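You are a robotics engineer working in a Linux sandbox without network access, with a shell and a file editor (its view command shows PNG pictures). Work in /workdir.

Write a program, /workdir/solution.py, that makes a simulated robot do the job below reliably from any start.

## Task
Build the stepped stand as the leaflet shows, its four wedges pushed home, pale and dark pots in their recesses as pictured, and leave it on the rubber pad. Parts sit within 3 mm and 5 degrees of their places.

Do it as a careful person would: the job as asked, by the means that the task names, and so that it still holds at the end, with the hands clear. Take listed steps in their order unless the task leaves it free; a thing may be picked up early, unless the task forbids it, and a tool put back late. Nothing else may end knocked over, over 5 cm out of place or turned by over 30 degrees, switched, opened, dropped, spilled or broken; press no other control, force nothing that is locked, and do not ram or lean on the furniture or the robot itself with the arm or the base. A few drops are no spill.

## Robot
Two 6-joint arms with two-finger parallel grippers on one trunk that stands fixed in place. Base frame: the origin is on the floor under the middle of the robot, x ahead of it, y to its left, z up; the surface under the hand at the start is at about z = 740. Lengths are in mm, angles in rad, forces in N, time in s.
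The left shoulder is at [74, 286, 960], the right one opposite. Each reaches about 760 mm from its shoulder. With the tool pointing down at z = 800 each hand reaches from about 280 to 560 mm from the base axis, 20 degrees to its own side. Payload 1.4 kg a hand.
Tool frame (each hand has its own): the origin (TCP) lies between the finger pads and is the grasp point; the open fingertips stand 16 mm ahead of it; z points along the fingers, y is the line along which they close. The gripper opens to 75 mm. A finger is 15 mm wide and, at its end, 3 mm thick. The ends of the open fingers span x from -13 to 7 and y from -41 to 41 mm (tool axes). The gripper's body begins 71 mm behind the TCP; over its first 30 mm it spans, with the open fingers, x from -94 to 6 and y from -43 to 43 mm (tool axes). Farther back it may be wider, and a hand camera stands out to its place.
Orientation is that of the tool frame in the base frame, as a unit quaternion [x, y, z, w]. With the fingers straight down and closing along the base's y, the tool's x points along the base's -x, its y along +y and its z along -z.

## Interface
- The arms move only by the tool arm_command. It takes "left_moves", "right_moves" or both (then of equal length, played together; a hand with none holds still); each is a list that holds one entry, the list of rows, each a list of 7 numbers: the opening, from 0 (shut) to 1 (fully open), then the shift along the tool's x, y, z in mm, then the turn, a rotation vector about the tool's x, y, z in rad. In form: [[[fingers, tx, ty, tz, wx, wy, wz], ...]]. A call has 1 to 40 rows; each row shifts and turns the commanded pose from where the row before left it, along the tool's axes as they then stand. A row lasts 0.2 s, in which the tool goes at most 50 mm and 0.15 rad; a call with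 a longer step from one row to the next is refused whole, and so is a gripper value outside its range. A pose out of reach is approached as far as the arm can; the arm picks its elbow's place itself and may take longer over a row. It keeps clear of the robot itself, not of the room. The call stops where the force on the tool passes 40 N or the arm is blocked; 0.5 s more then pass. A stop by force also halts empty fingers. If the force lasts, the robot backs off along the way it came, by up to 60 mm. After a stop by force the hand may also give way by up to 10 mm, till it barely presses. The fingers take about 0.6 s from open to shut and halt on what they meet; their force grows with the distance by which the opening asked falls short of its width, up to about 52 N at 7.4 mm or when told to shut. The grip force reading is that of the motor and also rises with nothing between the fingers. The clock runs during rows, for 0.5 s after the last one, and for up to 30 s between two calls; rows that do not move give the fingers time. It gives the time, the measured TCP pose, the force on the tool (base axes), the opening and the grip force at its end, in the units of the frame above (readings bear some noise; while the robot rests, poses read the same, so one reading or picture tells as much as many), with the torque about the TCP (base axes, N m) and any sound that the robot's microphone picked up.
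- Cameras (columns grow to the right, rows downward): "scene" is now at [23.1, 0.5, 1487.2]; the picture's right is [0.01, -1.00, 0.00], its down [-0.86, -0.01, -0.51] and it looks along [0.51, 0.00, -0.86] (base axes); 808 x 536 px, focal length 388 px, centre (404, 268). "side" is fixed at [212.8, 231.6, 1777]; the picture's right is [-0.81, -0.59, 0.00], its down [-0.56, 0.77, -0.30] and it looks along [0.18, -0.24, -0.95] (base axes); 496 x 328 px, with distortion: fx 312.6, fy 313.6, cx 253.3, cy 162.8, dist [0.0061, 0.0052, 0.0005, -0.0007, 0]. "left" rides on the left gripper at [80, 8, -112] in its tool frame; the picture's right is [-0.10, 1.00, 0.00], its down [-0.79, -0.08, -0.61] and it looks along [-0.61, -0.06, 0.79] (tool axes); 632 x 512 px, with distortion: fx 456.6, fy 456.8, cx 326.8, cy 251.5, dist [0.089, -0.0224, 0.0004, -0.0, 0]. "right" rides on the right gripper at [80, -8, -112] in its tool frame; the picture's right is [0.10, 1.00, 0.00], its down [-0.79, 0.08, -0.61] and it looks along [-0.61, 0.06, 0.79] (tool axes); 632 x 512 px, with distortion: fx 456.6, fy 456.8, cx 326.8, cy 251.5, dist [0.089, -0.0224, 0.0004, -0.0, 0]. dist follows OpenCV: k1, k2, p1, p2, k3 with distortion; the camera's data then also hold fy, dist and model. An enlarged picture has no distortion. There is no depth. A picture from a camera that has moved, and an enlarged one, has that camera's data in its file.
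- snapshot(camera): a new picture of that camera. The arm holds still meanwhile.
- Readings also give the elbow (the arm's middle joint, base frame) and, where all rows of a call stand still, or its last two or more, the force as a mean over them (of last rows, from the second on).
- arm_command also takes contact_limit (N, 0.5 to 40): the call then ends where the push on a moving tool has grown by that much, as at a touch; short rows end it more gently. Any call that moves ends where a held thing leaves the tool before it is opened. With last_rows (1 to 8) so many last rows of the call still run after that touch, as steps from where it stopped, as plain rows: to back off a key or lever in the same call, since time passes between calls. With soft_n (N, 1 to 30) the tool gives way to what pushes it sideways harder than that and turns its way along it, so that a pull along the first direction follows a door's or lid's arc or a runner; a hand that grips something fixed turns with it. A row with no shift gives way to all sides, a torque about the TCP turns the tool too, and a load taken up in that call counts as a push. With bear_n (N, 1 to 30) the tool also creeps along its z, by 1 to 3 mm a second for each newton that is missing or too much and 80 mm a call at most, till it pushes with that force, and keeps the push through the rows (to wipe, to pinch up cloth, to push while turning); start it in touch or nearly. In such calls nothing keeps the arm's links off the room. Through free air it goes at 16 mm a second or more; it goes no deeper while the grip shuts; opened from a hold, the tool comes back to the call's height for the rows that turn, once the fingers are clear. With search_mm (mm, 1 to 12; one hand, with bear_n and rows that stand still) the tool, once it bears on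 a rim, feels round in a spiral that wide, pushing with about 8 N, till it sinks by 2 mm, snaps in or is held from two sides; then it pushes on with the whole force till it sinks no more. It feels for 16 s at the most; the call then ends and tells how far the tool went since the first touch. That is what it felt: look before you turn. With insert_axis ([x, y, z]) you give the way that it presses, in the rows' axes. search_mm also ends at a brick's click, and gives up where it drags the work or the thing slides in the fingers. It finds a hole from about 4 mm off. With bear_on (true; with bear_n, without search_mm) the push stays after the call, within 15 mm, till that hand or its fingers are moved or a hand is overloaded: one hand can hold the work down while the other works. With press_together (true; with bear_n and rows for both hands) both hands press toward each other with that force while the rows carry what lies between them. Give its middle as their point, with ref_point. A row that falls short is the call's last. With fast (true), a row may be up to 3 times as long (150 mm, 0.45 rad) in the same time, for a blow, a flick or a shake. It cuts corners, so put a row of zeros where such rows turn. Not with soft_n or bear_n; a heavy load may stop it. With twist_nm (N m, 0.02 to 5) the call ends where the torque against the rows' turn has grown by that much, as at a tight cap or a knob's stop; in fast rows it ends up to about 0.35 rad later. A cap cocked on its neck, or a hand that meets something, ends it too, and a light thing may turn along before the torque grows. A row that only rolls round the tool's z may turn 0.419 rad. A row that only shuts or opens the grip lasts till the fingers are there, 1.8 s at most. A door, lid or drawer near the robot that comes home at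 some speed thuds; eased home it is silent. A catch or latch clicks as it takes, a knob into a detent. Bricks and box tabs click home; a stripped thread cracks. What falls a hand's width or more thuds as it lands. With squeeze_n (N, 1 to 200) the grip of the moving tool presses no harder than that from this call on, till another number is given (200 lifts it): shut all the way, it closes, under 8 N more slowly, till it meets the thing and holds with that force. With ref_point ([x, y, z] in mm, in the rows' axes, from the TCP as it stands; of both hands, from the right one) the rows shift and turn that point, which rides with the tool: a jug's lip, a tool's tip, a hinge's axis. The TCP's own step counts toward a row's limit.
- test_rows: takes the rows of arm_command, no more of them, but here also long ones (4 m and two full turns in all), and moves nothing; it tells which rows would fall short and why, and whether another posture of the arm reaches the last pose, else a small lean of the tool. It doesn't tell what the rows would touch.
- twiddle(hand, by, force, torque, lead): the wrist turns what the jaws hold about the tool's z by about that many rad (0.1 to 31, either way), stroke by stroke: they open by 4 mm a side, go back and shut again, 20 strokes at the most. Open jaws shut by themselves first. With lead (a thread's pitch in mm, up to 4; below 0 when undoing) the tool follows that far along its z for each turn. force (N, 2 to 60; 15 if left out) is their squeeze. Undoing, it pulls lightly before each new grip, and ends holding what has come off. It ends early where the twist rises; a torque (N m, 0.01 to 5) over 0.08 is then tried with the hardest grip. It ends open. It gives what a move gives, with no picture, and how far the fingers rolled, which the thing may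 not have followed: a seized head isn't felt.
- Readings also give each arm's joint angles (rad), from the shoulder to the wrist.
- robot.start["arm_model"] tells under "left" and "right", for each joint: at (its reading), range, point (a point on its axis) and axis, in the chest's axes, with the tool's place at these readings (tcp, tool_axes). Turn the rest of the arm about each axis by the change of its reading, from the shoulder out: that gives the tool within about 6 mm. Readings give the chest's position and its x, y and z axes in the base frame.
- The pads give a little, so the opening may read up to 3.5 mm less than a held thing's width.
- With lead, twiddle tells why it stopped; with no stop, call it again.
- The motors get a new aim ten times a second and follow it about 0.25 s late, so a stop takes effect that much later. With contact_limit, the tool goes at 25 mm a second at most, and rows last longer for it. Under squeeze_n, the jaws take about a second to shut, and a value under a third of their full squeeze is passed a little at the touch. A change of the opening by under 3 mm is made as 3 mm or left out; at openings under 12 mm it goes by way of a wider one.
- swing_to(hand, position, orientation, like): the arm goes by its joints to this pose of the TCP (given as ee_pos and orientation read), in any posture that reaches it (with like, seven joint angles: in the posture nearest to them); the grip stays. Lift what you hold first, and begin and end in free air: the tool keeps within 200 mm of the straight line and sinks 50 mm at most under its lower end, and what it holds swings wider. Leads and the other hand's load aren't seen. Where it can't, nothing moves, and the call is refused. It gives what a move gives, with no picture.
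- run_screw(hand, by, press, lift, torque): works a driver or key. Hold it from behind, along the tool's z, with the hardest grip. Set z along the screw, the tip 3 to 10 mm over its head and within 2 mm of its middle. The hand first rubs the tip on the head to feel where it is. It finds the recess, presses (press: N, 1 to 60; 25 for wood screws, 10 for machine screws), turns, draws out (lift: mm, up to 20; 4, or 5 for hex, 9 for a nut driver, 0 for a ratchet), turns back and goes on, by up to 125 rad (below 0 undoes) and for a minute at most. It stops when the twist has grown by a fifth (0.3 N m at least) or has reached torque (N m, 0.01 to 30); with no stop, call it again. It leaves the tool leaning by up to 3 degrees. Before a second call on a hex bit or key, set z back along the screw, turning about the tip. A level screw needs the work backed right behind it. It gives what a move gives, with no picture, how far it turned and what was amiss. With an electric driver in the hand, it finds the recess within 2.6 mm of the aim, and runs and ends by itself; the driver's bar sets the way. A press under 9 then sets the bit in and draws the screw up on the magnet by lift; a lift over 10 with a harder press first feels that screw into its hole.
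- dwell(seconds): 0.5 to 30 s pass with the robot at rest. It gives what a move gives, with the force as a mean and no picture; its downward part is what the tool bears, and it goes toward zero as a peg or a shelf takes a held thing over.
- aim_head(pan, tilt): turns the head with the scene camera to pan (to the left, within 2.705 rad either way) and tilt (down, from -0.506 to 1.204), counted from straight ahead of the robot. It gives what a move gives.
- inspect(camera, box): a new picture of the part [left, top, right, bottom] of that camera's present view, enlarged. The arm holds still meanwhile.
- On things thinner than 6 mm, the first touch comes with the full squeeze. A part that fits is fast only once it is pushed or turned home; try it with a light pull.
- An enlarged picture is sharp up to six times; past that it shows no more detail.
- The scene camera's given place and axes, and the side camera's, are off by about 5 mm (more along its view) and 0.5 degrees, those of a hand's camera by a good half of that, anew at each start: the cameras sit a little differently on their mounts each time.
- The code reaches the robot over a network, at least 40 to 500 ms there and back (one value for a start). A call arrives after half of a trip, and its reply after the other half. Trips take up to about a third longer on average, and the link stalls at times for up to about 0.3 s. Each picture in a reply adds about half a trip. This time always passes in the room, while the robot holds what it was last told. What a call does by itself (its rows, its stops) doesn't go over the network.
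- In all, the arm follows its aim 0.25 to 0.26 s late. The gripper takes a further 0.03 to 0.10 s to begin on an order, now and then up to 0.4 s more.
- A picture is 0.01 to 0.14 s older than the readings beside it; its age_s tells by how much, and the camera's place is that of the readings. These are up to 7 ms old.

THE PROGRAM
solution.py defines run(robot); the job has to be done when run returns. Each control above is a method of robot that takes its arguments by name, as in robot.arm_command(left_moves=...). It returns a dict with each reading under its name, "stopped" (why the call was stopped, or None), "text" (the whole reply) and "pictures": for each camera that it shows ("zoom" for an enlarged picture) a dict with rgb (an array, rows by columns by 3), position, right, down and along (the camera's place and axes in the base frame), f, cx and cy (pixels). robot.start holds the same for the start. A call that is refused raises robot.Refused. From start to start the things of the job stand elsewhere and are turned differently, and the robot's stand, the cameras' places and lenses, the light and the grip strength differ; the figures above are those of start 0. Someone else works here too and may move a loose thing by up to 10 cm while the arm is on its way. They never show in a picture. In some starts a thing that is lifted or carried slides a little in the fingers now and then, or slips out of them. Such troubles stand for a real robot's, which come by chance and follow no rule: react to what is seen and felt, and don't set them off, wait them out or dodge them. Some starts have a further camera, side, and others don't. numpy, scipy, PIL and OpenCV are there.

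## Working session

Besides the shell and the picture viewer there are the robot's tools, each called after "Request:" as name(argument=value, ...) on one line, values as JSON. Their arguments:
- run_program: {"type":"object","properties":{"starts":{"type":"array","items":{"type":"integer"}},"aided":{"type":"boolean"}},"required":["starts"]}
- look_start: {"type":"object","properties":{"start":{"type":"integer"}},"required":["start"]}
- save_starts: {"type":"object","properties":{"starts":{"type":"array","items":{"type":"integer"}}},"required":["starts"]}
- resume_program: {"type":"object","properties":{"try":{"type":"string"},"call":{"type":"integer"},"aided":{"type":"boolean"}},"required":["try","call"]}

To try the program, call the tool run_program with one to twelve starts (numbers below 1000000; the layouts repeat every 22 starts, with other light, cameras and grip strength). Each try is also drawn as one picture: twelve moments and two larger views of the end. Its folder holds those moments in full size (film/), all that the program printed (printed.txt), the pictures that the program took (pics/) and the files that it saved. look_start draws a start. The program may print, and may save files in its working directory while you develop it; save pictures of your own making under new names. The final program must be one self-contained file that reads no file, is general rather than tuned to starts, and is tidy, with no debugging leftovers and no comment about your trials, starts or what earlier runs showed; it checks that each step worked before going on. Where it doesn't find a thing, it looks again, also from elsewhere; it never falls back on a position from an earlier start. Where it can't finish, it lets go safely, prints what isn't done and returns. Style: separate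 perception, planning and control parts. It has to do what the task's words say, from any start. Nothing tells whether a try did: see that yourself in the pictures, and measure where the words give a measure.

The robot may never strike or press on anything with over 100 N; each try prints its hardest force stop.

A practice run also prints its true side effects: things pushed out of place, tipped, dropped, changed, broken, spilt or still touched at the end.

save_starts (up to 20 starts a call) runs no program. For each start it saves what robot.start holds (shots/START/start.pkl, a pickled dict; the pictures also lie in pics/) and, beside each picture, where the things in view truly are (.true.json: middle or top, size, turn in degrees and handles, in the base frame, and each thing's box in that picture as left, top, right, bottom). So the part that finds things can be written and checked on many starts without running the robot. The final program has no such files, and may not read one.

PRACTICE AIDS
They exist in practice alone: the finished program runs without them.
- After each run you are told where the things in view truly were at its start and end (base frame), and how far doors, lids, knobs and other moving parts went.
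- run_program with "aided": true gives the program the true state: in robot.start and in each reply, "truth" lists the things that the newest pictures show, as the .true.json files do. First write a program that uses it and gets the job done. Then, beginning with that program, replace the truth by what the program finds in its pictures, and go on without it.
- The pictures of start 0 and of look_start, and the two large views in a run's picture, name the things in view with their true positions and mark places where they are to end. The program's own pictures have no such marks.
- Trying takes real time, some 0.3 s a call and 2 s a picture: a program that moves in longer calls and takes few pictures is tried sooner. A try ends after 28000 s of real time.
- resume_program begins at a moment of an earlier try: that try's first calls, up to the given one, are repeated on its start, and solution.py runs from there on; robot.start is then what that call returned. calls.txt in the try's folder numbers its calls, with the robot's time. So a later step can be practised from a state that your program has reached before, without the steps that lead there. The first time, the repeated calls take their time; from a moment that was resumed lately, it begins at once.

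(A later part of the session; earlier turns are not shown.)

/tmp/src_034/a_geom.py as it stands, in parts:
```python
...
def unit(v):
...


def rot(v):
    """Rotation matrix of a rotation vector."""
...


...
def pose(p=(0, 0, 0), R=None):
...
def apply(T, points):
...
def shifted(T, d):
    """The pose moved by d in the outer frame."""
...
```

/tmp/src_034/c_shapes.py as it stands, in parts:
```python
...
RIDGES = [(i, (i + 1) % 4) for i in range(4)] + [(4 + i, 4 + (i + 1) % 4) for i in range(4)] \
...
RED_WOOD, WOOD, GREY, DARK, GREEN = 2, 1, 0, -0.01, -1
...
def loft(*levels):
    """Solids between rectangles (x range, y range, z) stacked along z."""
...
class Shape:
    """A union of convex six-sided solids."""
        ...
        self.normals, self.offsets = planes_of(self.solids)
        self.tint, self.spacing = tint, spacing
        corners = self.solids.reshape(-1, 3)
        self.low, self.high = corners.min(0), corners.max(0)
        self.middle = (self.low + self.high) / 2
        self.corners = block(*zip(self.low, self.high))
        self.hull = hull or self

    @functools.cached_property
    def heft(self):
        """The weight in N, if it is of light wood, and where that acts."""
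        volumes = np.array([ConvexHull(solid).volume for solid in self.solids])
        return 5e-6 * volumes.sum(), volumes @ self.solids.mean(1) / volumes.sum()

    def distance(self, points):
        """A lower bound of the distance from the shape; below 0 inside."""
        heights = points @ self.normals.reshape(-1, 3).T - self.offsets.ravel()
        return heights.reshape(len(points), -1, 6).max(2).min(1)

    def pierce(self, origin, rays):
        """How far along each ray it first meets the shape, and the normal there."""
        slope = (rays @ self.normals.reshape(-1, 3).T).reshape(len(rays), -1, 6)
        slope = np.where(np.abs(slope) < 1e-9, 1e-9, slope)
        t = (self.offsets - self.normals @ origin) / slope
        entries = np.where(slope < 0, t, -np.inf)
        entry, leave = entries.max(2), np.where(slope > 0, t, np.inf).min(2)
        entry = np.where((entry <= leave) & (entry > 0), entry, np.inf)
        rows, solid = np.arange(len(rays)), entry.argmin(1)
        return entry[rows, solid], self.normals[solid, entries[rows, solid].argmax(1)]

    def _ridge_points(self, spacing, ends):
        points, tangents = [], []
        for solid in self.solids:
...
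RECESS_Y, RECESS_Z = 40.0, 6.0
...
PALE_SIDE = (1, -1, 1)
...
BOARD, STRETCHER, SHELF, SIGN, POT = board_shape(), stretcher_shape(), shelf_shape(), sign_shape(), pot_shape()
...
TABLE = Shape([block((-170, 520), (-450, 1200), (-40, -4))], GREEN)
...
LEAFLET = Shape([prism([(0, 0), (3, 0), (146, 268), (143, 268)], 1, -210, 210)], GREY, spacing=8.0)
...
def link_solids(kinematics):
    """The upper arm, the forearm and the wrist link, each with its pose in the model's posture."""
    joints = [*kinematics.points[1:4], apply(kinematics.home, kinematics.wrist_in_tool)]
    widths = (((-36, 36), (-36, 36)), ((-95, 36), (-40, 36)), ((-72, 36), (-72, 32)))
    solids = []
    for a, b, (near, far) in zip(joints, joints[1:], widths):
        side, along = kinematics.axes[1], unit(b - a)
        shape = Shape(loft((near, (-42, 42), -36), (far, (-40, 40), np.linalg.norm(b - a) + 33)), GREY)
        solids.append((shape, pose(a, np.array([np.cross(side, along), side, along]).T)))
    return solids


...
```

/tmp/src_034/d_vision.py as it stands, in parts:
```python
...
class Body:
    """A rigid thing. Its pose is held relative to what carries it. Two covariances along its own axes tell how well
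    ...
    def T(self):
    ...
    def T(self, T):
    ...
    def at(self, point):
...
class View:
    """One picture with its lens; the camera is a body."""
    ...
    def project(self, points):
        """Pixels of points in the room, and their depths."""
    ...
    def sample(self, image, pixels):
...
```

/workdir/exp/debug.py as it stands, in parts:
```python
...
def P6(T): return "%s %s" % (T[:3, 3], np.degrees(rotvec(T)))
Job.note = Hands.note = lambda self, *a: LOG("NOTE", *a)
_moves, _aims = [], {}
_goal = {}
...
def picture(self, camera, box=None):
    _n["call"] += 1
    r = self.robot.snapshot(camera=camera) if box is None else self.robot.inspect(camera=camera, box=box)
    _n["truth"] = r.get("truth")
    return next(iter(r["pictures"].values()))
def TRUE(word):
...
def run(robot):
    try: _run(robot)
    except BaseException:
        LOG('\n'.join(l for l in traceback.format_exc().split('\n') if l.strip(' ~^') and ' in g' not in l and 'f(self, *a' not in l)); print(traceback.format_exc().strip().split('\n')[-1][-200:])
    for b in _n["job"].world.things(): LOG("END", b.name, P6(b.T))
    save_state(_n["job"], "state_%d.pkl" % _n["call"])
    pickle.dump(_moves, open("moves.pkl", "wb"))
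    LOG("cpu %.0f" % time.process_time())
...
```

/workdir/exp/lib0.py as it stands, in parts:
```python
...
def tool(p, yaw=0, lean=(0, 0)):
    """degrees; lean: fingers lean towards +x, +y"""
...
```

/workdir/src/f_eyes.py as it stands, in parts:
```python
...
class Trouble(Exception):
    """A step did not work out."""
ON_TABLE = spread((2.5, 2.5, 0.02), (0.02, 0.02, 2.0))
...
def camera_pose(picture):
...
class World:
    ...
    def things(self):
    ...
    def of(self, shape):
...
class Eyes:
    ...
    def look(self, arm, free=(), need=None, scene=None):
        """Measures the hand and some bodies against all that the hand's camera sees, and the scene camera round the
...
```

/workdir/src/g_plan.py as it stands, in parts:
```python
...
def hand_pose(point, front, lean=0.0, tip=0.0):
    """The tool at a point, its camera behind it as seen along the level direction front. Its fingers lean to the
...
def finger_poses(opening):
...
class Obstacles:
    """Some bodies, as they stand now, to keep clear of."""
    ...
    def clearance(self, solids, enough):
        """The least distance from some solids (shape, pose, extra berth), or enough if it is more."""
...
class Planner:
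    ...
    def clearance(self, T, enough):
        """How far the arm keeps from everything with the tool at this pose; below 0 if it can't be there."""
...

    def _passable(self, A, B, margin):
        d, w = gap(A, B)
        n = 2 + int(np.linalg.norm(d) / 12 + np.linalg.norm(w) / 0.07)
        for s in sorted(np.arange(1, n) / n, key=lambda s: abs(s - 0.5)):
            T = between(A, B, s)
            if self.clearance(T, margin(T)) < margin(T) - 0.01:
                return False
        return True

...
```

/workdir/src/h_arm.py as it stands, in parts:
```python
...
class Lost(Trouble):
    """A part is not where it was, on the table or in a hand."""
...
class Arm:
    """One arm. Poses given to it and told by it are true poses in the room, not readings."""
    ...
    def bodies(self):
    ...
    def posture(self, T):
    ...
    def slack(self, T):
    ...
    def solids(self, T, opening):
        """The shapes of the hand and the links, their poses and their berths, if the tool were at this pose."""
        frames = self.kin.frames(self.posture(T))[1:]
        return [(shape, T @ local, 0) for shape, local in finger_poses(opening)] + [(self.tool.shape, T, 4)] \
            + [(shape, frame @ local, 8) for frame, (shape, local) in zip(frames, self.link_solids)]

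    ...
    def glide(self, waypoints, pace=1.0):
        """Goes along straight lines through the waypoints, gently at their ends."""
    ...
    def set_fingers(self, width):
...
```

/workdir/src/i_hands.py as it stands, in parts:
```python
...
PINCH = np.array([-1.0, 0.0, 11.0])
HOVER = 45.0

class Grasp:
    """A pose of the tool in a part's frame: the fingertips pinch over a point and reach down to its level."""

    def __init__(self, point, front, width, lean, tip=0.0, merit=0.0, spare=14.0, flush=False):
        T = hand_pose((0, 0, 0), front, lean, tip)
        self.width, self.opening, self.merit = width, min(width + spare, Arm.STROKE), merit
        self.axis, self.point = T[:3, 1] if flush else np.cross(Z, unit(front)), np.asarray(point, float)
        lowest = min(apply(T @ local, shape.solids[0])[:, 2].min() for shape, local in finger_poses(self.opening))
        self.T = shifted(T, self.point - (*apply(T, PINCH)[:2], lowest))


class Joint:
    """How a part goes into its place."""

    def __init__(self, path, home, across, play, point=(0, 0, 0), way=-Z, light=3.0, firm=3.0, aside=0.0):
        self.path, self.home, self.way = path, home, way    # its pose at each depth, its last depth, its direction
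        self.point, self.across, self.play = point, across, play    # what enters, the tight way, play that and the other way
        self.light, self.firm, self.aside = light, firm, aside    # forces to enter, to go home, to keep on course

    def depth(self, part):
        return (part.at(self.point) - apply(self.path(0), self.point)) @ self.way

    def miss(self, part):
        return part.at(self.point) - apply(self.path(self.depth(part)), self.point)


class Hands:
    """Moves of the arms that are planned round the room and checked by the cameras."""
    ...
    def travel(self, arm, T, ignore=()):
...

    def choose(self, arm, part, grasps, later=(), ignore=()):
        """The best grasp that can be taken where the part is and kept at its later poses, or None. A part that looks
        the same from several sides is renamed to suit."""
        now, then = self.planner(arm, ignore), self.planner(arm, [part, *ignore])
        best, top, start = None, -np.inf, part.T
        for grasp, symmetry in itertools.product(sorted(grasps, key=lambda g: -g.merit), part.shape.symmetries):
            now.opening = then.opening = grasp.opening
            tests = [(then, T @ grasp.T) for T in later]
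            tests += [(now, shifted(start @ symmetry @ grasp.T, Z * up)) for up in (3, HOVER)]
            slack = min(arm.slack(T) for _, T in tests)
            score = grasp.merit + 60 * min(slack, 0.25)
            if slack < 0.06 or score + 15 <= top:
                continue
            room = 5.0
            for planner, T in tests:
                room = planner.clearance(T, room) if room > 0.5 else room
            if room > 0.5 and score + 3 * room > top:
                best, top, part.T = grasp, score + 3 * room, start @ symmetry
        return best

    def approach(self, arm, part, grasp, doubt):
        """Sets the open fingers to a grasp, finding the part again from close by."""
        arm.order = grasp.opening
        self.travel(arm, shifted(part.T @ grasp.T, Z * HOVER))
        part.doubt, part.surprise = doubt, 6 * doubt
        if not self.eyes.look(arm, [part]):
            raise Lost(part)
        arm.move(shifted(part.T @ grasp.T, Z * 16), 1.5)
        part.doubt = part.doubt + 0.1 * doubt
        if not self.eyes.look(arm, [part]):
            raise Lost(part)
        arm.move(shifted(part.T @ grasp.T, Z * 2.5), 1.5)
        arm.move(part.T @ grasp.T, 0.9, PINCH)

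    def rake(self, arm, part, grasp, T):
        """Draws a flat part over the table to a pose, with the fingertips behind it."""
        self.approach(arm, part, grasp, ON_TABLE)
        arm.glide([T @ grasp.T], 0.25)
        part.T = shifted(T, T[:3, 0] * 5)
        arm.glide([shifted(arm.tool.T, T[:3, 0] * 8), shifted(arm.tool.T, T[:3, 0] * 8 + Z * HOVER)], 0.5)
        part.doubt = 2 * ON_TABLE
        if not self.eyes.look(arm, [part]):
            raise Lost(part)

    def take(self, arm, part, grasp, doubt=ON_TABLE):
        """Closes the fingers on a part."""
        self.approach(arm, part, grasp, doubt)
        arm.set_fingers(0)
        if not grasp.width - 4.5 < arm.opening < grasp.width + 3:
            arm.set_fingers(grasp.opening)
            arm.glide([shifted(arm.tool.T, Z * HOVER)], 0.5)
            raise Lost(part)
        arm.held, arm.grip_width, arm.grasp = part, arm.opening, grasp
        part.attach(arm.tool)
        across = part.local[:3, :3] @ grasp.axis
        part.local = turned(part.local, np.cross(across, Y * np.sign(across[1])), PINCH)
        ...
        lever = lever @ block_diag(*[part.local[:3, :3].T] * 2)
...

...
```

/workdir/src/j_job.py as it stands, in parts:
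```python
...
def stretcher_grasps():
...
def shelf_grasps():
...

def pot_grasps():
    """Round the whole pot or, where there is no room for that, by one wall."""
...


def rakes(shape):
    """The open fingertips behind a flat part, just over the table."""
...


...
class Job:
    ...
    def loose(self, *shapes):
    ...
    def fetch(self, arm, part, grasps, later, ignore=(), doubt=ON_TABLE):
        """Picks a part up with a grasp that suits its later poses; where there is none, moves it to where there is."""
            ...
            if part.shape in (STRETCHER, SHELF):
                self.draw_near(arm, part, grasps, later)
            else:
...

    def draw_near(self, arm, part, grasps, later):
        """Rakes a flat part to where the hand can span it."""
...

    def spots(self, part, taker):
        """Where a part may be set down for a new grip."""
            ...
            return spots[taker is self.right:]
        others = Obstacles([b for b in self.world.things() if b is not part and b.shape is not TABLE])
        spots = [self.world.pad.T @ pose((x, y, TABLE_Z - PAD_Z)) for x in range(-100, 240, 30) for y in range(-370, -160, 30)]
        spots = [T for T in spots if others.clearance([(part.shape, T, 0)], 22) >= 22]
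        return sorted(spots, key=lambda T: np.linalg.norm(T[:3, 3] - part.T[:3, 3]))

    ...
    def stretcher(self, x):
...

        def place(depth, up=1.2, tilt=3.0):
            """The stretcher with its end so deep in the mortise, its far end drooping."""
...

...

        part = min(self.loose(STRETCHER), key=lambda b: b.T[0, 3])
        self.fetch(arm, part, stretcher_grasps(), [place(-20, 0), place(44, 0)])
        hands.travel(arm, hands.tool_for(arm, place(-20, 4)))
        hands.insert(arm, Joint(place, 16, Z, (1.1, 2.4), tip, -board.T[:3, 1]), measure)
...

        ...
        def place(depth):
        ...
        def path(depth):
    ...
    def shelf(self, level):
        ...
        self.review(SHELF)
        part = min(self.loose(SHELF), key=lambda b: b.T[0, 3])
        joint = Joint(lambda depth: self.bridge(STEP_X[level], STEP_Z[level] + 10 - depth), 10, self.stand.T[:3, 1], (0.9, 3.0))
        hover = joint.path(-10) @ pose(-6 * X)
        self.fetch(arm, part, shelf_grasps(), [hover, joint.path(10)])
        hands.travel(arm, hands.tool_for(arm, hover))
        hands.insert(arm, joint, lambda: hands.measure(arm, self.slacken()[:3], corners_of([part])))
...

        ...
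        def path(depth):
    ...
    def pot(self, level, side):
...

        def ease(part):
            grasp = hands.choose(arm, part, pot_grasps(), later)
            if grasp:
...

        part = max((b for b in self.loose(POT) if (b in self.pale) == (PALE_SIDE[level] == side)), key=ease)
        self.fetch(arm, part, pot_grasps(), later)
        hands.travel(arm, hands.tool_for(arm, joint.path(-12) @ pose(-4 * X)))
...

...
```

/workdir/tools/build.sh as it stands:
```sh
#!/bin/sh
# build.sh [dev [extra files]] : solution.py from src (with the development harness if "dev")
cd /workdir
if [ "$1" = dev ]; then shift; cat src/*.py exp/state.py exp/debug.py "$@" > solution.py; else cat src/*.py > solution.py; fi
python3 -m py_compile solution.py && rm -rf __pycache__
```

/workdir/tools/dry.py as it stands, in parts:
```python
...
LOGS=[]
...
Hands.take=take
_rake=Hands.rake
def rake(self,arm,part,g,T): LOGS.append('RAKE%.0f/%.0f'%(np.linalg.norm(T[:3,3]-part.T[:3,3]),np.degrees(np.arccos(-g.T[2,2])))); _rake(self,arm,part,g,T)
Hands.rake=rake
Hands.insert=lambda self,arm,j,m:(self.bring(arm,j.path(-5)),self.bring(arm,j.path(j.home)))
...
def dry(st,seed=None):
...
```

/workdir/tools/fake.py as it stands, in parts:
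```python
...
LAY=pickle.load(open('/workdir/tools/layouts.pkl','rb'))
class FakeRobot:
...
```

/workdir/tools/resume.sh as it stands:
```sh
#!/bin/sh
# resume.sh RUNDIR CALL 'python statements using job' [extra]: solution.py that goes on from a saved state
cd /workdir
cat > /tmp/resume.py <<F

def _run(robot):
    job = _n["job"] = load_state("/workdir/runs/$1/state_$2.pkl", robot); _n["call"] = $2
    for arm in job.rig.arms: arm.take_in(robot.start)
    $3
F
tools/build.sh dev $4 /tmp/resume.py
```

```bash
cd /workdir/tools && cat > p4.py <<'E'
from dry import *
def why(job,arm,T,op,ignore=()):
    if arm.slack(T)<0.06:
        q=arm.posture(T)
        return 'far' if q is None else 'j%d'%np.minimum(q-arm.kin.limits[:,0],arm.kin.limits[:,1]-q).argmin()
    best=(5,'ok')
    names=['f','f','hand','up','fore','wrist']
    for b in job.world.things()+job.world.fences+[b for a in job.rig.arms if a is not arm for b in a.bodies()]:
        if b in ignore: continue
        for n,s in zip(names,arm.solids(T,op)):
            c=Obstacles([b]).clearance([s],5)
            if c<best[0] and c<=0.5: best=(c,'%s-%s%.0f'%(n,b.name[:6],c))
    return best[1]
_choose=Hands.choose; last={}
def choose(self,arm,part,grasps,later=(),ignore=()):
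    r=_choose(self,arm,part,grasps,later,ignore)
    if r is None and 'hold' not in last: last.update(a=(arm,part,part.T.copy(),grasps,later))
    return r
Hands.choose=choose
for n in ('draw_near','pass_on'):
    def wrapf(f):
        def g(self,arm,part,grasps,later,*a):
            last.update(a=(arm,part,part.T.copy(),grasps,later),hold=1); return f(self,arm,part,grasps,later,*a)
        return g
    setattr(Job,n,wrapf(getattr(Job,n)))
if __name__=='__main__':
  for a in sys.argv[1:]:
    job=dry(*map(int,a.split(':'))); arm,part,T,grasps,later=last['a']; part.T=T
    print(part.name,P6(T),'later',P6(later[-1]))
    from collections import Counter
    for k,s in enumerate(part.shape.symmetries): print(' pick',k,Counter(why(job,arm,shifted(T@s@g.T,3*Z),g.opening).rstrip('-0123456789') or 'j' for g in grasps).most_common(5))
    for L in later: print(' later',Counter(why(job,arm,L@g.T,g.opening,[part]) for g in grasps).most_common(7))
E
(python3 p4.py 3 15 1 > /tmp/d1 2>&1 & python3 p4.py 14 17 > /tmp/d2 2>&1; wait; cat /tmp/d1 /tmp/d2 | cut -c1-200)
```

```text
3 None [ 315. -100.] 4s FAIL step 4 draw_near Trouble('the stretcher is out of reach') rbo30/-2 lst30/-0
stretcher [569.5  93.  746. ] [0. 0. 0.] later [ 240.49 -113.74  763.81] [-3.    0.01 -0.  ]
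 pick 0 [('f-leafle', 56), ('hand-leafle', 20), ('hand-fence', 4), ('far', 2), ('j', 2)]
 pick 1 [('far', 84)]
 later [('ok', 84)]
 later [('ok', 72), ('hand-hand-3', 3), ('hand-hand-5', 2), ('wrist-link-14', 1), ('wrist-link-10', 1), ('wrist-hand-7', 1), ('wrist-hand-4', 1)]
15 None [315.   0.] 12s FAIL step 11 draw_near Trouble('the shelf is out of reach') rbo30/-2 lst30/-0 lst35/-5 rbo30/-2 rbo35/-1 lbo45/-4 rwe38/-1 rwe30/-0 lwe38/-1 rwe8/-0 rwe30/-0 lwe56/-3
shelf [203.5 263.5 740. ] [  0.   0. 176.] later [230.86 -19.41 802.  ] [ 0.   -0.   -0.11]
 pick 0 [('j', 34), ('f-trunk', 8)]
 pick 1 [('f-trunk', 23), ('j', 19)]
 later [('ok', 42)]
 later [('ok', 42)]
1 None [415. -50.] 45s FAIL step 20 pass_on Trouble("the pot can't be brought to its place") rbo35/-1 lst30/-0 RAKE42/35 lst31/-9 rbo35/-1 rbo35/-1 lbo35/-1 rwe38/-1 rwe30/-0 lwe56/-3 rwe30/-0 rwe8/-0
pot [ 674.55 -455.33  740.  ] [ 0.    0.   21.05] later [454.59 -29.69 872.  ] [ 0.   0.  -0.1]
 pick 0 [('far', 27), ('wrist-fence', 8), ('j', 2), ('fore-fence', 2), ('hand-fence', 1)]
 pick 1 [('far', 40)]
 pick 2 [('far', 40)]
 pick 3 [('far', 34), ('hand-wh', 4), ('j', 2)]
 later [('ok', 35), ('far', 5)]
 later [('ok', 35), ('far', 4), ('j3', 1)]
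14 None [ 415. -100.] 47s FAIL step 20 pass_on Trouble("the pot can't be brought to its place") rbo35/-1 lst30/-4 RAKE42/40 lst35/-10 rbo35/-1 rbo35/-1 lbo35/-1 rwe38/-1 rwe30/-0 lwe56/-3 rwe30/-0 rwe
pot [ 674.55 -505.33  740.  ] [ 0.    0.   21.05] later [454.49 -80.1  872.  ] [ 0.    0.   -0.11]
 pick 0 [('far', 32), ('wrist-fence', 6), ('fore-fence', 2)]
 pick 1 [('far', 40)]
 pick 2 [('far', 40)]
 pick 3 [('far', 34), ('hand-wh', 4), ('j', 2)]
 later [('ok', 38), ('far', 1), ('j3', 1)]
 later [('ok', 37), ('f-board-0', 2), ('far', 1)]
17 None [365. -50.] 42s FAIL step 21 pass_on Trouble("the pot can't be brought to its place") rbo35/-1 lst30/-0 lst35/-1 rbo35/-1 rbo35/-1 lbo35/-1 rwe38/-1 rwe30/-0 lwe56/-3 rwe2/-2 rwe30/-0 lwe56/-3
pot [ 255.  -450.5  740. ] [ 0.  0. 40.] later [ 404.59 -109.75  872.  ] [ 0.    0.   -0.11]
 pick 0 [('wrist-fence', 18), ('fore-fence', 11), ('j', 6), ('hand-fence', 5)]
 pick 1 [('j', 40)]
 pick 2 [('j', 20), ('wrist-fence', 14), ('hand-fence', 3), ('fore-fence', 3)]
 pick 3 [('wrist-fence', 10), ('j', 10), ('hand-fence', 8), ('hand-trunk', 8), ('fore-fence', 4)]
 later [('ok', 40)]
 later [('ok', 37), ('f-board-0', 2), ('f-board0', 1)]
```

```bash
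cd /workdir/tools && cat > p5.py <<'E'
from fake import *
ims=[]
for st,cam,box in ((18,'scene',(470,40,808,360)),(18,'side',None)):
    job=Job(FakeRobot(st)); pic=job.rig.robot.start['pictures'][cam]
    v=View(pic,Body('c',None,camera_pose(pic))); k=2.4 if box else 3.2
    im=cv2.resize((255*(v.rgb[...,::-1]/255.)**0.6).astype(np.uint8),None,fx=k,fy=k,interpolation=cv2.INTER_CUBIC)
    for a in job.rig.arms:
        for b in a.bodies():
            col=(0,255,0) if b.name=='finger' else (0,200,255) if b.name=='hand' else (255,0,255)
            for s in b.shape.solids:
                P=(v.project(b.at(s))[0]+.5)*k
                for i,j in RIDGES: cv2.line(im,tuple(P[i].astype(int)),tuple(P[j].astype(int)),col,1,cv2.LINE_AA)
    if box: im=im[int(box[1]*k):int(box[3]*k),int(box[0]*k):int(box[2]*k)]
    else:
        c=((v.project(job.right.tool.T[:3,3]+Z*130)[0])*k).astype(int); x0=np.clip(c[0]-330,0,im.shape[1]-660); y0=np.clip(c[1]-384,0,im.shape[0]-768); im=im[y0:y0+768,x0:x0+660]
    ims.append(im[:768])
cv2.imwrite('/tmp/a.png',np.hstack(ims)); print(job.left.kin.limits.T)
E
python3 p5.py
```

```text
[[-2.58 -1.54  0.03 -1.54  0.03 -2.06]
 [ 3.02  2.06  3.05  1.54  3.11  2.06]]
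```

View /tmp/a.png

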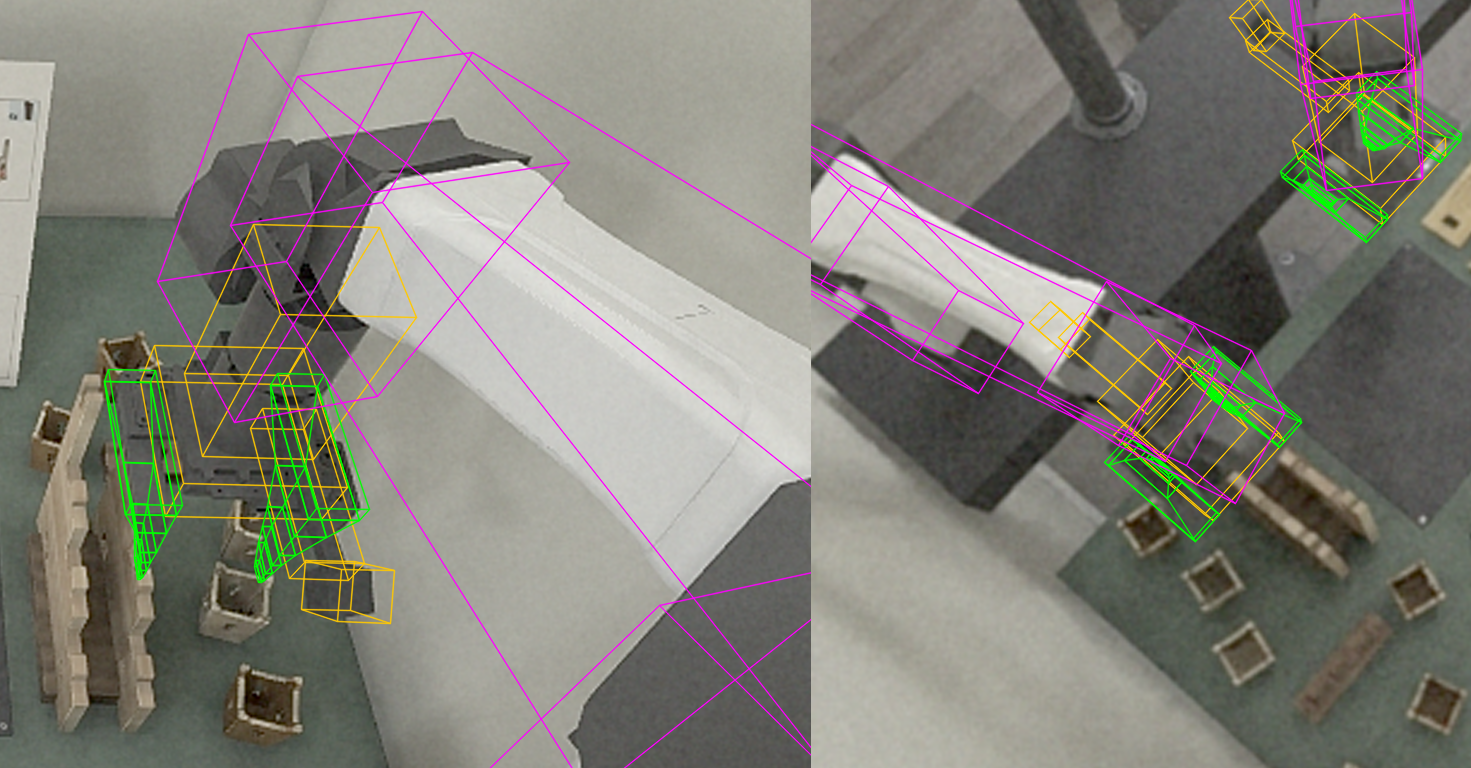

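```bash
cd /workdir/tools && cat > p6.py <<'E'
from fake import *
for st in (18,6,15,0,3,13,7,11):
    job=Job(FakeRobot(st)); pic=job.rig.robot.start['pictures']['side']; v=View(pic,Body('c',None,camera_pose(pic))); p=LAY[st]['p']; out=[]
    for z,xs in ((0,np.arange(-330,-130,4.)),(740,np.arange(p[0]-150,p[0]+100,4.))):
        ys=np.arange(-540,-400,1.)+p[1]
        P=np.stack(np.meshgrid(xs,ys,[z],indexing='ij'),-1)[:,:,0]
        t=np.median(v.sample(v.tones,v.project(P)[0]),0).mean(-1); g=np.gradient(t)
        pk=[i for i in range(1,len(g)-1) if abs(g[i])>abs(g[i-1]) and abs(g[i])>=abs(g[i+1]) and abs(g[i])>0.005]
        out.append(' '.join('%d(%.3f)'%(ys[i]-p[1],g[i]) for i in pk))
    print(st,p,'floor:',out[0],'| table:',out[1])
E
python3 p6.py
```

```text
18 [415.   0.] floor: -535(0.006) -529(0.006) -526(0.007) -519(0.006) -510(0.006) -501(0.007) -480(-0.006) -471(-0.007) -467(0.008) -456(0.005) -451(0.006) -444(-0.006) | table: -536(0.006) -470(-0.010) -466(-0.011) -460(-0.015) -455(-0.017) -452(-0.017) -440(-0.067) -428(0.007) -424(0.006) -402(0.006)
6 [365.   0.] floor: -533(0.005) | table: -495(-0.078) -442(-0.011) -437(-0.037) -434(-0.038) -428(0.010) -418(0.008) -414(0.008) -409(0.008)
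15 [315.   0.] floor:  | table: -533(0.008) -525(-0.007) -521(-0.014) -519(-0.014) -515(-0.021) -509(-0.007) -502(-0.006) -496(-0.025) -491(-0.020) -484(0.013) -480(0.027) -476(0.021) -473(0.008) -469(-0.006) -466(-0.007) -462(-0.007) -451(-0.007) -448(-0.011) -442(-0.023) -439(-0.012) -430(0.008) -427(0.006) -411(0.009)
0 [415.   0.] floor:  | table: -505(-0.109) -482(-0.010) -475(0.023) -473(0.016) -468(0.005) -464(0.005) -448(-0.007) -440(0.006) -436(-0.005) -405(0.009) -402(0.006)
3 [ 315. -100.] floor: -535(-0.008) -519(-0.007) -514(-0.007) -510(-0.014) -506(-0.015) -503(-0.009) -495(0.012) -489(0.017) -486(0.007) -470(0.009) -467(0.011) -457(-0.028) | table: -479(-0.007) -473(-0.010) -468(-0.010) -462(-0.014) -446(-0.017) -443(-0.018) -433(-0.060) -422(0.007) -416(0.007) -410(0.006) -407(0.005) -404(0.005)
13 [ 365. -100.] floor:  | table: -527(0.007) -524(0.005) -504(-0.005) -499(-0.006) -495(-0.006) -488(0.010) -486(-0.007) -469(0.038) -466(0.047) -461(0.012) -458(0.007) -442(-0.054) -427(0.008) -417(-0.012) -415(-0.010) -412(-0.012) -406(0.007)
7 [415.   0.] floor:  | table: -526(-0.072) -517(-0.009) -482(-0.005) -476(-0.012) -471(-0.026) -467(-0.012) -464(-0.012) -453(0.008) -415(-0.012) -408(0.006)
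11 [415.   0.] floor:  | table: -519(-0.006) -487(-0.046) -481(-0.091) -471(-0.010) -461(-0.017) -456(-0.042) -453(-0.012) -450(-0.014) -439(-0.030) -434(-0.005) -429(-0.020) -421(-0.005) -417(-0.008) -414(-0.006) -408(0.005) -404(-0.006)
```

```bash
cd /workdir && python3 - <<'E'
p='src/i_hands.py'; s=open(p).read()
a=s.index('class Grasp:'); b=s.index('class Joint:')
s=s[:a]+'''class Grasp:
    """A pose of the tool in a part's frame: the fingertips pinch over a point and reach down to its level. The faces
    that they meet may slope; the hand may be tipped or turned against them, and they come round as it closes."""

    def __init__(self, point, front, width, lean, tip=0.0, merit=0.0, spare=14.0, slope=0.0, turn=0.0):
        T = hand_pose((0, 0, 0), rot(Z * math.radians(turn)) @ front, lean, slope + tip)
        self.width, self.opening, self.merit = width, min(width + spare, Arm.STROKE), merit
        self.axis, self.point = hand_pose((0, 0, 0), front, 0, slope)[:3, 1], np.asarray(point, float)
        lowest = min(apply(T @ local, shape.solids[0])[:, 2].min() for shape, local in finger_poses(self.opening))
        self.T = shifted(T, self.point - (*apply(T, PINCH)[:2], lowest))


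'''+s[b:]
a=s.index('        for grasp, symmetry in itertools.product('); b=s.index('    def approach(')
s=s[:a]+'''        for grasp in sorted(grasps, key=lambda g: -g.merit):
            if grasp.merit + 30 <= top:
                break
            now.opening = then.opening = grasp.opening
            kept = None
            for symmetry in part.shape.symmetries:
                ease = now.ease([shifted(start @ symmetry @ grasp.T, Z * up) for up in (3, HOVER)])
                if ease > 0 and grasp.merit + ease > top:
                    kept = then.ease([T @ grasp.T for T in later]) if kept is None else kept
                    if kept > 0 and grasp.merit + min(ease, kept) > top:
                        best, top, part.T = grasp, grasp.merit + min(ease, kept), start @ symmetry
        return best

'''+s[b:]
a=s.index('    def rake('); b=s.index('    def take(')
s=s[:a]+'''    def slide(self, arm, part, grasp, T, pinch):
        """Moves a flat part over the table to a pose, pinched or only with the fingertips behind it."""
        self.approach(arm, part, grasp, ON_TABLE)
        slack = T[:3, 0] * (0 if pinch else 8)
        if pinch:
            arm.set_fingers(0)
        arm.glide([shifted(T @ grasp.T, -slack)], 0.25)
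        if pinch:
            arm.set_fingers(grasp.opening)
        arm.glide([T @ grasp.T, shifted(T @ grasp.T, Z * HOVER)], 0.5)
        part.T, part.doubt = T, 2 * ON_TABLE
        if not self.eyes.look(arm, [part]):
            raise Lost(part)

'''+s[b:]
open(p,'w').write(s)

p='src/g_plan.py'; s=open(p).read()
s=s.replace('''    def _passable(self''','''    def ease(self, poses):
        """From 0, if the tool can't take one of the poses, to 30, if all leave ample room and joint travel."""
        slack, room = min([0.25, *map(self.arm.slack, poses)]), 5.0
        for T in poses:
            room = self.clearance(T, room) if slack >= 0.06 and room > 0.5 else 0.0
        return 60 * slack + 3 * room if room > 0.5 else 0.0

    def _passable(self''')
open(p,'w').write(s)

p='src/c_shapes.py'; s=open(p).read()
s=s.replace('''    widths = (((-36, 36), (-36, 36)), ((-95, 36), (-40, 36)), ((-72, 36), (-72, 32)))
    solids = []
    for a, b, (near, far) in zip(joints, joints[1:], widths):
        side, along = kinematics.axes[1], unit(b - a)
        shape = Shape(loft((near, (-42, 42), -36), (far, (-40, 40), np.linalg.norm(b - a) + 33)), GREY)
''','''    widths = (((-36, 36), (-36, 36), 42), ((-95, 36), (-40, 36), 39), ((-72, 36), (-72, 32), 36))
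    solids = []
    for a, b, (near, far, half) in zip(joints, joints[1:], widths):
        side, along = kinematics.axes[1], unit(b - a)
        shape = Shape(loft((near, (-half, half), -36), (far, (2 - half, half - 2), np.linalg.norm(b - a) + 33)), GREY)
''')
open(p,'w').write(s)
p='src/h_arm.py'; s=open(p).read()
s=s.replace("(shape, frame @ local, 8)","(shape, frame @ local, 6)")
open(p,'w').write(s)

p='src/j_job.py'; s=open(p).read()
a=s.index('def pot_grasps():'); b=s.index('def rakes(')
s=s[:a]+'''@functools.cache
def pot_grasps():
    """Round the whole pot or, where there is no room for that, by one wall."""
    leans = range(-15, 70, 5)
    return [Grasp((0, 0, 34), X, 46, lean, 0, -0.15 * abs(lean - 25) - 0.4 * (abs(turn) + abs(18 - spare)), spare, 0, turn)
            for lean in leans for turn, spare in ((0, 18), (0, 12), (12, 20), (-12, 20), (22, 24), (-22, 24))] \\
        + [Grasp((2, side * 20.6, 39), X, 4, lean, 0, -18 - 0.15 * abs(lean - 20) - 0.3 * abs(turn), 15, side * -6.2, turn)
           for lean in leans for side in (1, -1) for turn in (0, 13, -13, 25, -25)]


def rim_grasps():
    """The far rim of a shelf's recess."""
    return [Grasp((24.5, y, RECESS_Z + 0.7), -Y, 9, lean, merit=-0.2 * lean, spare=11)
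            for y in (RECESS_Y, -RECESS_Y) for lean in range(5, 40, 5)]


'''+s[b:]
a=s.index('    def draw_near('); b=s.index('    def spots(')
s=s[:a]+'''    def shift(self, arm, part, grasps, later):
        """Rakes a flat part nearer, or drags a shelf away from the trunk, to where the hand can span it."""
        hands, start = self.hands, part.T if part.T[0, 0] > 0 else part.T @ part.shape.symmetries[1]
        for way in sorted([*range(-200, -10, 10), *range(20, 80, 10)], key=abs):
            goal = start @ pose(X * (way + math.copysign(12, way)))
            part.T = start @ pose(X * way)
            fits = self.room_at(part, goal, 4) and hands.choose(arm, part, grasps, later)
            part.T = start
            means = rakes(part.shape) if way < 0 else rim_grasps() * (part.shape is SHELF)
            grasp = fits and hands.choose(arm, part, means, [shifted(goal, 3 * Z)], turnable=False)
            if grasp:
                return hands.slide(arm, part, grasp, goal, pinch=way > 0)
        raise Trouble("the %s is out of reach" % part.name)

    def room_at(self, part, T, room):
        others = [b for b in self.world.things() + self.world.fences[:1] if b is not part and b.shape is not TABLE]
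        return Obstacles(others).clearance([(part.shape, T, 0)], room) >= room

    def easiest(self, arm, parts, grasps, later):
        """Of like parts, the one that is best taken next."""
        def rank(part):
            grasp = self.hands.choose(arm, part, grasps, later)
            if grasp:
                return grasp.merit
            return -60 if self.hands.choose(arm, part, grasps) else -100 - part.T[0, 3]

        return max(parts, key=rank)

'''+s[b:]
s=s.replace("self.draw_near(arm","self.shift(arm")
s=s.replace('''        others = Obstacles([b for b in self.world.things() if b is not part and b.shape is not TABLE])
''','').replace("if others.clearance([(part.shape, T, 0)], 22) >= 22]","if self.room_at(part, T, 22)]")
s=s.replace('''        part = min(self.loose(STRETCHER), key=lambda b: b.T[0, 3])
        self.fetch(arm, part, stretcher_grasps(), [place(-20, 0), place(44, 0)])
''','''        later = [place(-20, 0), place(44, 0)]
        part = self.easiest(arm, self.loose(STRETCHER), stretcher_grasps(), later)
        self.fetch(arm, part, stretcher_grasps(), later)
''')
s=s.replace('''        part = min(self.loose(SHELF), key=lambda b: b.T[0, 3])
''','').replace('''        self.fetch(arm, part, shelf_grasps(), [hover, joint.path(10)])
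''','''        part = self.easiest(arm, self.loose(SHELF), shelf_grasps(), [hover, joint.path(10)])
        self.fetch(arm, part, shelf_grasps(), [hover, joint.path(10)])
''')
a=s.index('\n        def ease(part):'); b=s.index('        self.fetch(arm, part, pot_grasps(), later)')
s=s[:a]+'''        part = self.easiest(arm, [b for b in self.loose(POT) if (b in self.pale) == (PALE_SIDE[level] == side)], pot_grasps(), later)
'''+s[b:]
open(p,'w').write(s)
p='src/i_hands.py'; s=open(p).read()
s=s.replace("def choose(self, arm, part, grasps, later=(), ignore=()):","def choose(self, arm, part, grasps, later=(), ignore=(), turnable=True):")
s=s.replace("            for symmetry in part.shape.symmetries:","            for symmetry in part.shape.symmetries[:None if turnable else 1]:")
open(p,'w').write(s)
p='tools/dry.py'; s=open(p).read()
s=s.replace("_rake=Hands.rake","_rake=Hands.slide").replace("def rake(self,arm,part,g,T): LOGS.append('RAKE%.0f/%.0f'%(","def rake(self,arm,part,g,T,pinch): LOGS.append('R%s%.0f/%.0f'%('IM' if pinch else 'AKE',").replace("_rake(self,arm,part,g,T)","_rake(self,arm,part,g,T,pinch)").replace("Hands.rake=rake","Hands.slide=rake")
s=s.replace("    pots=[]\n","    pots=[]\n    for b in w.of(LEAFLET): b.T=pose((max(b.T[0,3],max(s.T[0,3] for s in w.of(STRETCHER) )+45),*b.T[1:3,3]))\n")
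open(p,'w').write(s)
p='tools/p4.py'; s=open(p).read()
s=s.replace("'draw_near'","'shift'").replace("ignore=()):\n    r=_choose(self,arm,part,grasps,later,ignore)","ignore=(),**k):\n    r=_choose(self,arm,part,grasps,later,ignore,**k)")
open(p,'w').write(s)
E
cd tools && (python3 dry.py 1 3 14 11 10 1:1 2:2 14:3 > /tmp/d1 2>&1 & python3 dry.py 15 17 12 18 3:4 15:5 10:6 17:7 > /tmp/d2 2>&1; wait; cat /tmp/d1 /tmp/d2 | cut -c1-230)
```

```text
1 None [415. -50.] 72s ok RAKE32/35 rpo20/-1 rpo25/-0 rpo25/-0 rpo45/-3 rpo55/-10 rpo45/-3
3 None [ 315. -100.] 48s ok RIM32/5 rpo25/-0 rpo25/-0 rpo25/-0 rpo35/-2 rpo40/-13 rpo60/-5
14 None [ 415. -100.] 75s ok RAKE32/40 rpo25/-0 rpo25/-0 rpo30/-1 rpo30/-1 rpo55/-10 rpo20/-1
11 None [415.   0.] 55s ok RAKE42/35 rpo25/-0 rpo25/-0 rpo50/-4 rpo25/-0 rpo50/-4 rpo50/-9
10 None [415. -50.] 75s ok RAKE42/40 rpo35/-2 rpo25/-0 rpo25/-0 rpo50/-4 rpo50/-4 rpo55/-4
1 1 [415. -50.] 73s ok RAKE32/35 rpo25/-0 rpo25/-0 rpo30/-1 rpo35/-2 rpo50/-4 rpo50/-4
2 2 [415. -50.] 73s ok RAKE32/35 rpo25/-0 rpo25/-0 rpo25/-0 rpo50/-4 rpo50/-4 rpo40/-2
14 3 [ 415. -100.] 73s ok RAKE32/40 rpo25/-0 rpo35/-2 rpo45/-3 rpo25/-0 rpo45/-3 rpo55/-4
15 None [315.   0.] 37s ok RIM32/5 rpo25/-0 rpo25/-0 rpo25/-0 rpo25/-0 rpo25/-0 rpo50/-4
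17 None [365. -50.] 42s ok rpo25/-0 rpo25/-0 rpo40/-2 rpo25/-0 rpo55/-7 rpo45/-14
12 None [415. -50.] 81s ok RAKE32/35 rpo35/-2 rpo25/-0 rpo25/-0 rpo40/-2 rpo45/-14 rpo55/-4
18 None [415.   0.] 53s ok RAKE32/35 rpo25/-0 rpo25/-0 rpo25/-0 rpo40/-2 rpo55/-16 rpo20/-1
3 4 [ 315. -100.] 49s ok RIM32/5 rpo25/-0 rpo25/-0 rpo30/-1 rpo25/-0 rpo45/-3 rpo35/-2
15 5 [315.   0.] 42s ok RIM32/5 rpo25/-0 rpo25/-0 rpo40/-2 rpo25/-0 rpo45/-3 rpo40/-2
10 6 [415. -50.] 71s ok RAKE42/40 rpo25/-0 rpo25/-0 rpo40/-2 rpo25/-0 rpo55/-4 rpo40/-21
17 7 [365. -50.] 45s ok rpo25/-0 rpo25/-0 rpo35/-2 rpo25/-0 rpo25/-0 rpo40/-2
```

```bash
cd /workdir && python3 - <<'E'
p='exp/debug.py'; s=open(p).read()
s=s.replace('''    _n["truth"] = r.get("truth")
''','''    _n["truth"] = r.get("truth"); _truths.append((_n["call"], _n["t"], camera, _n["truth"], {a.side: (a.tool.T, a.held and a.held.name) for a in self.arms}))
''').replace("_moves, _aims = [], {}","_moves, _aims, _truths = [], {}, []").replace('''    pickle.dump(_moves, open("moves.pkl", "wb"))''','''    pickle.dump(_moves, open("moves.pkl", "wb")); pickle.dump(_truths, open("truths.pkl", "wb"))''')
open(p,'w').write(s)
E
tools/build.sh dev
```

```text
(no output)
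```

Request:
run_program(starts=[0,3,5,13], aided=true)

```text
start 0: the program ran to its end; ended at 216 s after 135 calls; force stops 0; side effects: stand side is still touched; picture: runs/035_start0/film.png
truly, at the start (base frame, mm): rubber pad top [415.0, 0.0, 744.0], turned -90.0 degrees; stepped side board middle [399.0, -179.0, 847.0], turned 0.0 degrees; stepped side board middle [399.0, -231.0, 847.0], turned 0.0 degrees; tenoned stretcher middle [567.0, 265.0, 746.0], turned -90.0 degrees; tenoned stretcher middle [631.0, 211.0, 746.0], turned -91.0 degrees; wedge middle [570.0, -259.0, 765.0], turned 0.0 degrees; wedge middle [570.0, -293.0, 765.0], turned 0.0 degrees; wedge middle [570.0, -361.0, 765.0], turned 0.0 degrees; step shelf middle [316.0, 274.0, 745.0], turned -95.0 degrees; pale little pot middle [301.0, -360.0, 768.0], turned 123.0 degrees; dark little pot middle [572.0, -185.0, 768.0], turned -32.0 degrees; step shelf middle [403.0, 262.0, 745.0], turned -90.0 degrees; dark little pot middle [383.0, -283.0, 768.0], turned 42.0 degrees; pale little pot middle [461.0, -361.0, 768.0], turned -78.0 degrees; step shelf middle [491.0, 262.0, 745.0], turned -90.0 degrees; pale little pot middle [483.0, -289.0, 768.0], turned 7.0 degrees
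truly, at the end (base frame, mm): rubber pad top [415.0, 0.0, 744.0], turned -90.0 degrees; stepped side board middle [405.0, -104.0, 847.0], turned -1.0 degrees; stepped side board middle [399.0, -231.0, 847.0], turned 0.0 degrees; tenoned stretcher middle [465.0, -21.0, 763.0], turned -90.0 degrees; tenoned stretcher middle [487.0, 175.0, 766.0], turned -29.0 degrees; wedge middle [570.0, -259.0, 765.0], turned 0.0 degrees; wedge middle [570.0, -293.0, 765.0], turned 0.0 degrees; wedge middle [570.0, -361.0, 765.0], turned 0.0 degrees; step shelf middle [316.0, 274.0, 745.0], turned -95.0 degrees; pale little pot middle [301.0, -360.0, 768.0], turned 123.0 degrees; dark little pot middle [572.0, -185.0, 768.0], turned -32.0 degrees; step shelf middle [403.0, 262.0, 745.0], turned -90.0 degrees; dark little pot middle [383.0, -283.0, 768.0], turned 42.0 degrees; pale little pot middle [461.0, -361.0, 768.0], turned -78.0 degrees; step shelf middle [491.0, 262.0, 745.0], turned -90.0 degrees; pale little pot middle [483.0, -289.0, 768.0], turned 7.0 degrees
<run_path>.Trouble: the stretcher is not to be found

start 3: the program ran to its end; ended at 475 s after 350 calls; force stops 0; side effects: stand side is still touched; stand side is still touched; picture: runs/035_start3/film.png
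truly, at the start (base frame, mm): rubber pad top [315.0, -100.0, 744.0], turned -90.0 degrees; stepped side board middle [300.0, -279.0, 847.0], turned 0.0 degrees; stepped side board middle [300.0, -331.0, 847.0], turned 0.0 degrees; tenoned stretcher middle [468.0, 171.0, 746.0], turned -89.0 degrees; tenoned stretcher middle [570.0, 92.0, 746.0], turned -90.0 degrees; wedge middle [470.0, -359.0, 765.0], turned 0.0 degrees; wedge middle [470.0, -393.0, 765.0], turned 0.0 degrees; wedge middle [470.0, -427.0, 765.0], turned 0.0 degrees; wedge middle [470.0, -461.0, 765.0], turned 0.0 degrees; step shelf middle [210.0, 168.0, 745.0], turned -89.0 degrees; pale little pot middle [278.0, -419.0, 768.0], turned -81.0 degrees; dark little pot middle [204.0, -498.0, 768.0], turned 30.0 degrees; step shelf middle [303.0, 163.0, 745.0], turned -94.0 degrees; dark little pot middle [383.0, -411.0, 768.0], turned 62.0 degrees; pale little pot middle [380.0, -508.0, 768.0], turned 32.0 degrees; step shelf middle [391.0, 162.0, 745.0], turned -90.0 degrees
truly, at the end (base frame, mm): rubber pad top [315.0, -100.0, 744.0], turned -90.0 degrees; stepped side board middle [306.0, -216.0, 846.0], turned 1.0 degrees; stepped side board middle [301.0, 16.0, 849.0], turned 0.0 degrees; tenoned stretcher middle [365.0, -119.0, 776.0], turned -89.0 degrees; tenoned stretcher middle [241.0, -121.0, 776.0], turned -90.0 degrees; wedge middle [470.0, -359.0, 765.0], turned 0.0 degrees; wedge middle [470.0, -393.0, 765.0], turned 0.0 degrees; wedge middle [470.0, -427.0, 765.0], turned 0.0 degrees; wedge middle [470.0, -461.0, 765.0], turned 0.0 degrees; step shelf middle [210.0, 168.0, 745.0], turned -89.0 degrees; pale little pot middle [278.0, -419.0, 768.0], turned -81.0 degrees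; dark little pot middle [204.0, -498.0, 768.0], turned 30.0 degrees; step shelf middle [303.0, 163.0, 745.0], turned -94.0 degrees; dark little pot middle [383.0, -411.0, 768.0], turned 62.0 degrees; pale little pot middle [380.0, -508.0, 768.0], turned 32.0 degrees; step shelf middle [391.0, 162.0, 745.0], turned -90.0 degrees
<run_path>.Trouble: the board does not go into its place

start 5: the program ran to its end; ended at 390 s after 251 calls; force stops 0; side effects: none; picture: runs/035_start5/film.png
truly, at the start (base frame, mm): rubber pad top [365.0, -50.0, 744.0], turned -90.0 degrees; stepped side board middle [349.0, -229.0, 847.0], turned 0.0 degrees; stepped side board middle [349.0, -281.0, 847.0], turned 0.0 degrees; tenoned stretcher middle [523.0, 224.0, 746.0], turned -87.0 degrees; tenoned stretcher middle [589.0, 195.0, 746.0], turned -89.0 degrees; wedge middle [520.0, -309.0, 765.0], turned 0.0 degrees; wedge middle [520.0, -343.0, 765.0], turned 0.0 degrees; wedge middle [520.0, -377.0, 765.0], turned 0.0 degrees; wedge middle [520.0, -411.0, 765.0], turned 0.0 degrees; step shelf middle [272.0, 215.0, 745.0], turned -89.0 degrees; pale little pot middle [517.0, -240.0, 768.0], turned -29.0 degrees; dark little pot middle [264.0, -463.0, 768.0], turned 173.0 degrees; step shelf middle [360.0, 223.0, 745.0], turned -89.0 degrees; dark little pot middle [639.0, -312.0, 768.0], turned -27.0 degrees; pale little pot middle [387.0, -395.0, 768.0], turned -32.0 degrees; step shelf middle [441.0, 212.0, 745.0], turned -90.0 degrees
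truly, at the end (base frame, mm): rubber pad top [365.0, -50.0, 744.0], turned -90.0 degrees; stepped side board middle [354.0, -160.0, 847.0], turned 2.0 degrees; stepped side board middle [348.0, -24.0, 770.0], turned 7.0 degrees; tenoned stretcher middle [409.0, -75.0, 763.0], turned -87.0 degrees; tenoned stretcher middle [284.0, -80.0, 763.0], turned -86.0 degrees; wedge middle [520.0, -309.0, 765.0], turned 0.0 degrees; wedge middle [520.0, -343.0, 765.0], turned 0.0 degrees; wedge middle [520.0, -377.0, 765.0], turned 0.0 degrees; wedge middle [520.0, -411.0, 765.0], turned 0.0 degrees; step shelf middle [272.0, 215.0, 745.0], turned -89.0 degrees; pale little pot middle [517.0, -240.0, 768.0], turned -29.0 degrees; dark little pot middle [264.0, -463.0, 768.0], turned 173.0 degrees; step shelf middle [360.0, 223.0, 745.0], turned -89.0 degrees; dark little pot middle [639.0, -312.0, 768.0], turned -27.0 degrees; pale little pot middle [387.0, -395.0, 768.0], turned -32.0 degrees; step shelf middle [441.0, 215.0, 745.0], turned -90.0 degrees
<run_path>.Trouble: the wedge can't be brought to its place

start 13: the program ran to its end; ended at 152 s after 102 calls; force stops 1, the hardest at 49 N; side effects: stand side is still touched; picture: runs/035_start13/film.png
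truly, at the start (base frame, mm): rubber pad top [365.0, -100.0, 744.0], turned -90.0 degrees; stepped side board middle [350.0, -279.0, 847.0], turned 0.0 degrees; stepped side board middle [350.0, -331.0, 847.0], turned 0.0 degrees; tenoned stretcher middle [503.0, 162.0, 746.0], turned -89.0 degrees; tenoned stretcher middle [570.0, 178.0, 746.0], turned -92.0 degrees; wedge middle [520.0, -359.0, 765.0], turned 0.0 degrees; wedge middle [520.0, -393.0, 765.0], turned 0.0 degrees; wedge middle [520.0, -427.0, 765.0], turned 0.0 degrees; wedge middle [520.0, -461.0, 765.0], turned 0.0 degrees; step shelf middle [265.0, 162.0, 745.0], turned -90.0 degrees; pale little pot middle [241.0, -402.0, 768.0], turned -93.0 degrees; dark little pot middle [271.0, -483.0, 768.0], turned -88.0 degrees; step shelf middle [364.0, 166.0, 745.0], turned -92.0 degrees; dark little pot middle [387.0, -472.0, 768.0], turned -1.0 degrees; pale little pot middle [363.0, -394.0, 768.0], turned 143.0 degrees; step shelf middle [441.0, 162.0, 745.0], turned -90.0 degrees
truly, at the end (base frame, mm): rubber pad top [365.0, -100.0, 744.0], turned -90.0 degrees; stepped side board middle [303.0, -201.0, 847.0], turned 0.0 degrees; stepped side board middle [350.0, -331.0, 847.0], turned 0.0 degrees; tenoned stretcher middle [503.0, 162.0, 746.0], turned -89.0 degrees; tenoned stretcher middle [570.0, 178.0, 746.0], turned -92.0 degrees; wedge middle [520.0, -359.0, 765.0], turned 0.0 degrees; wedge middle [520.0, -393.0, 765.0], turned 0.0 degrees; wedge middle [520.0, -427.0, 765.0], turned 0.0 degrees; wedge middle [520.0, -461.0, 765.0], turned 0.0 degrees; step shelf middle [265.0, 162.0, 745.0], turned -90.0 degrees; pale little pot middle [241.0, -402.0, 768.0], turned -93.0 degrees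; dark little pot middle [271.0, -483.0, 768.0], turned -88.0 degrees; step shelf middle [364.0, 166.0, 745.0], turned -92.0 degrees; dark little pot middle [387.0, -472.0, 768.0], turned -1.0 degrees; pale little pot middle [363.0, -394.0, 768.0], turned 143.0 degrees; step shelf middle [441.0, 162.0, 745.0], turned -90.0 degrees
<run_path>.Trouble: the stretcher is not to be found
```

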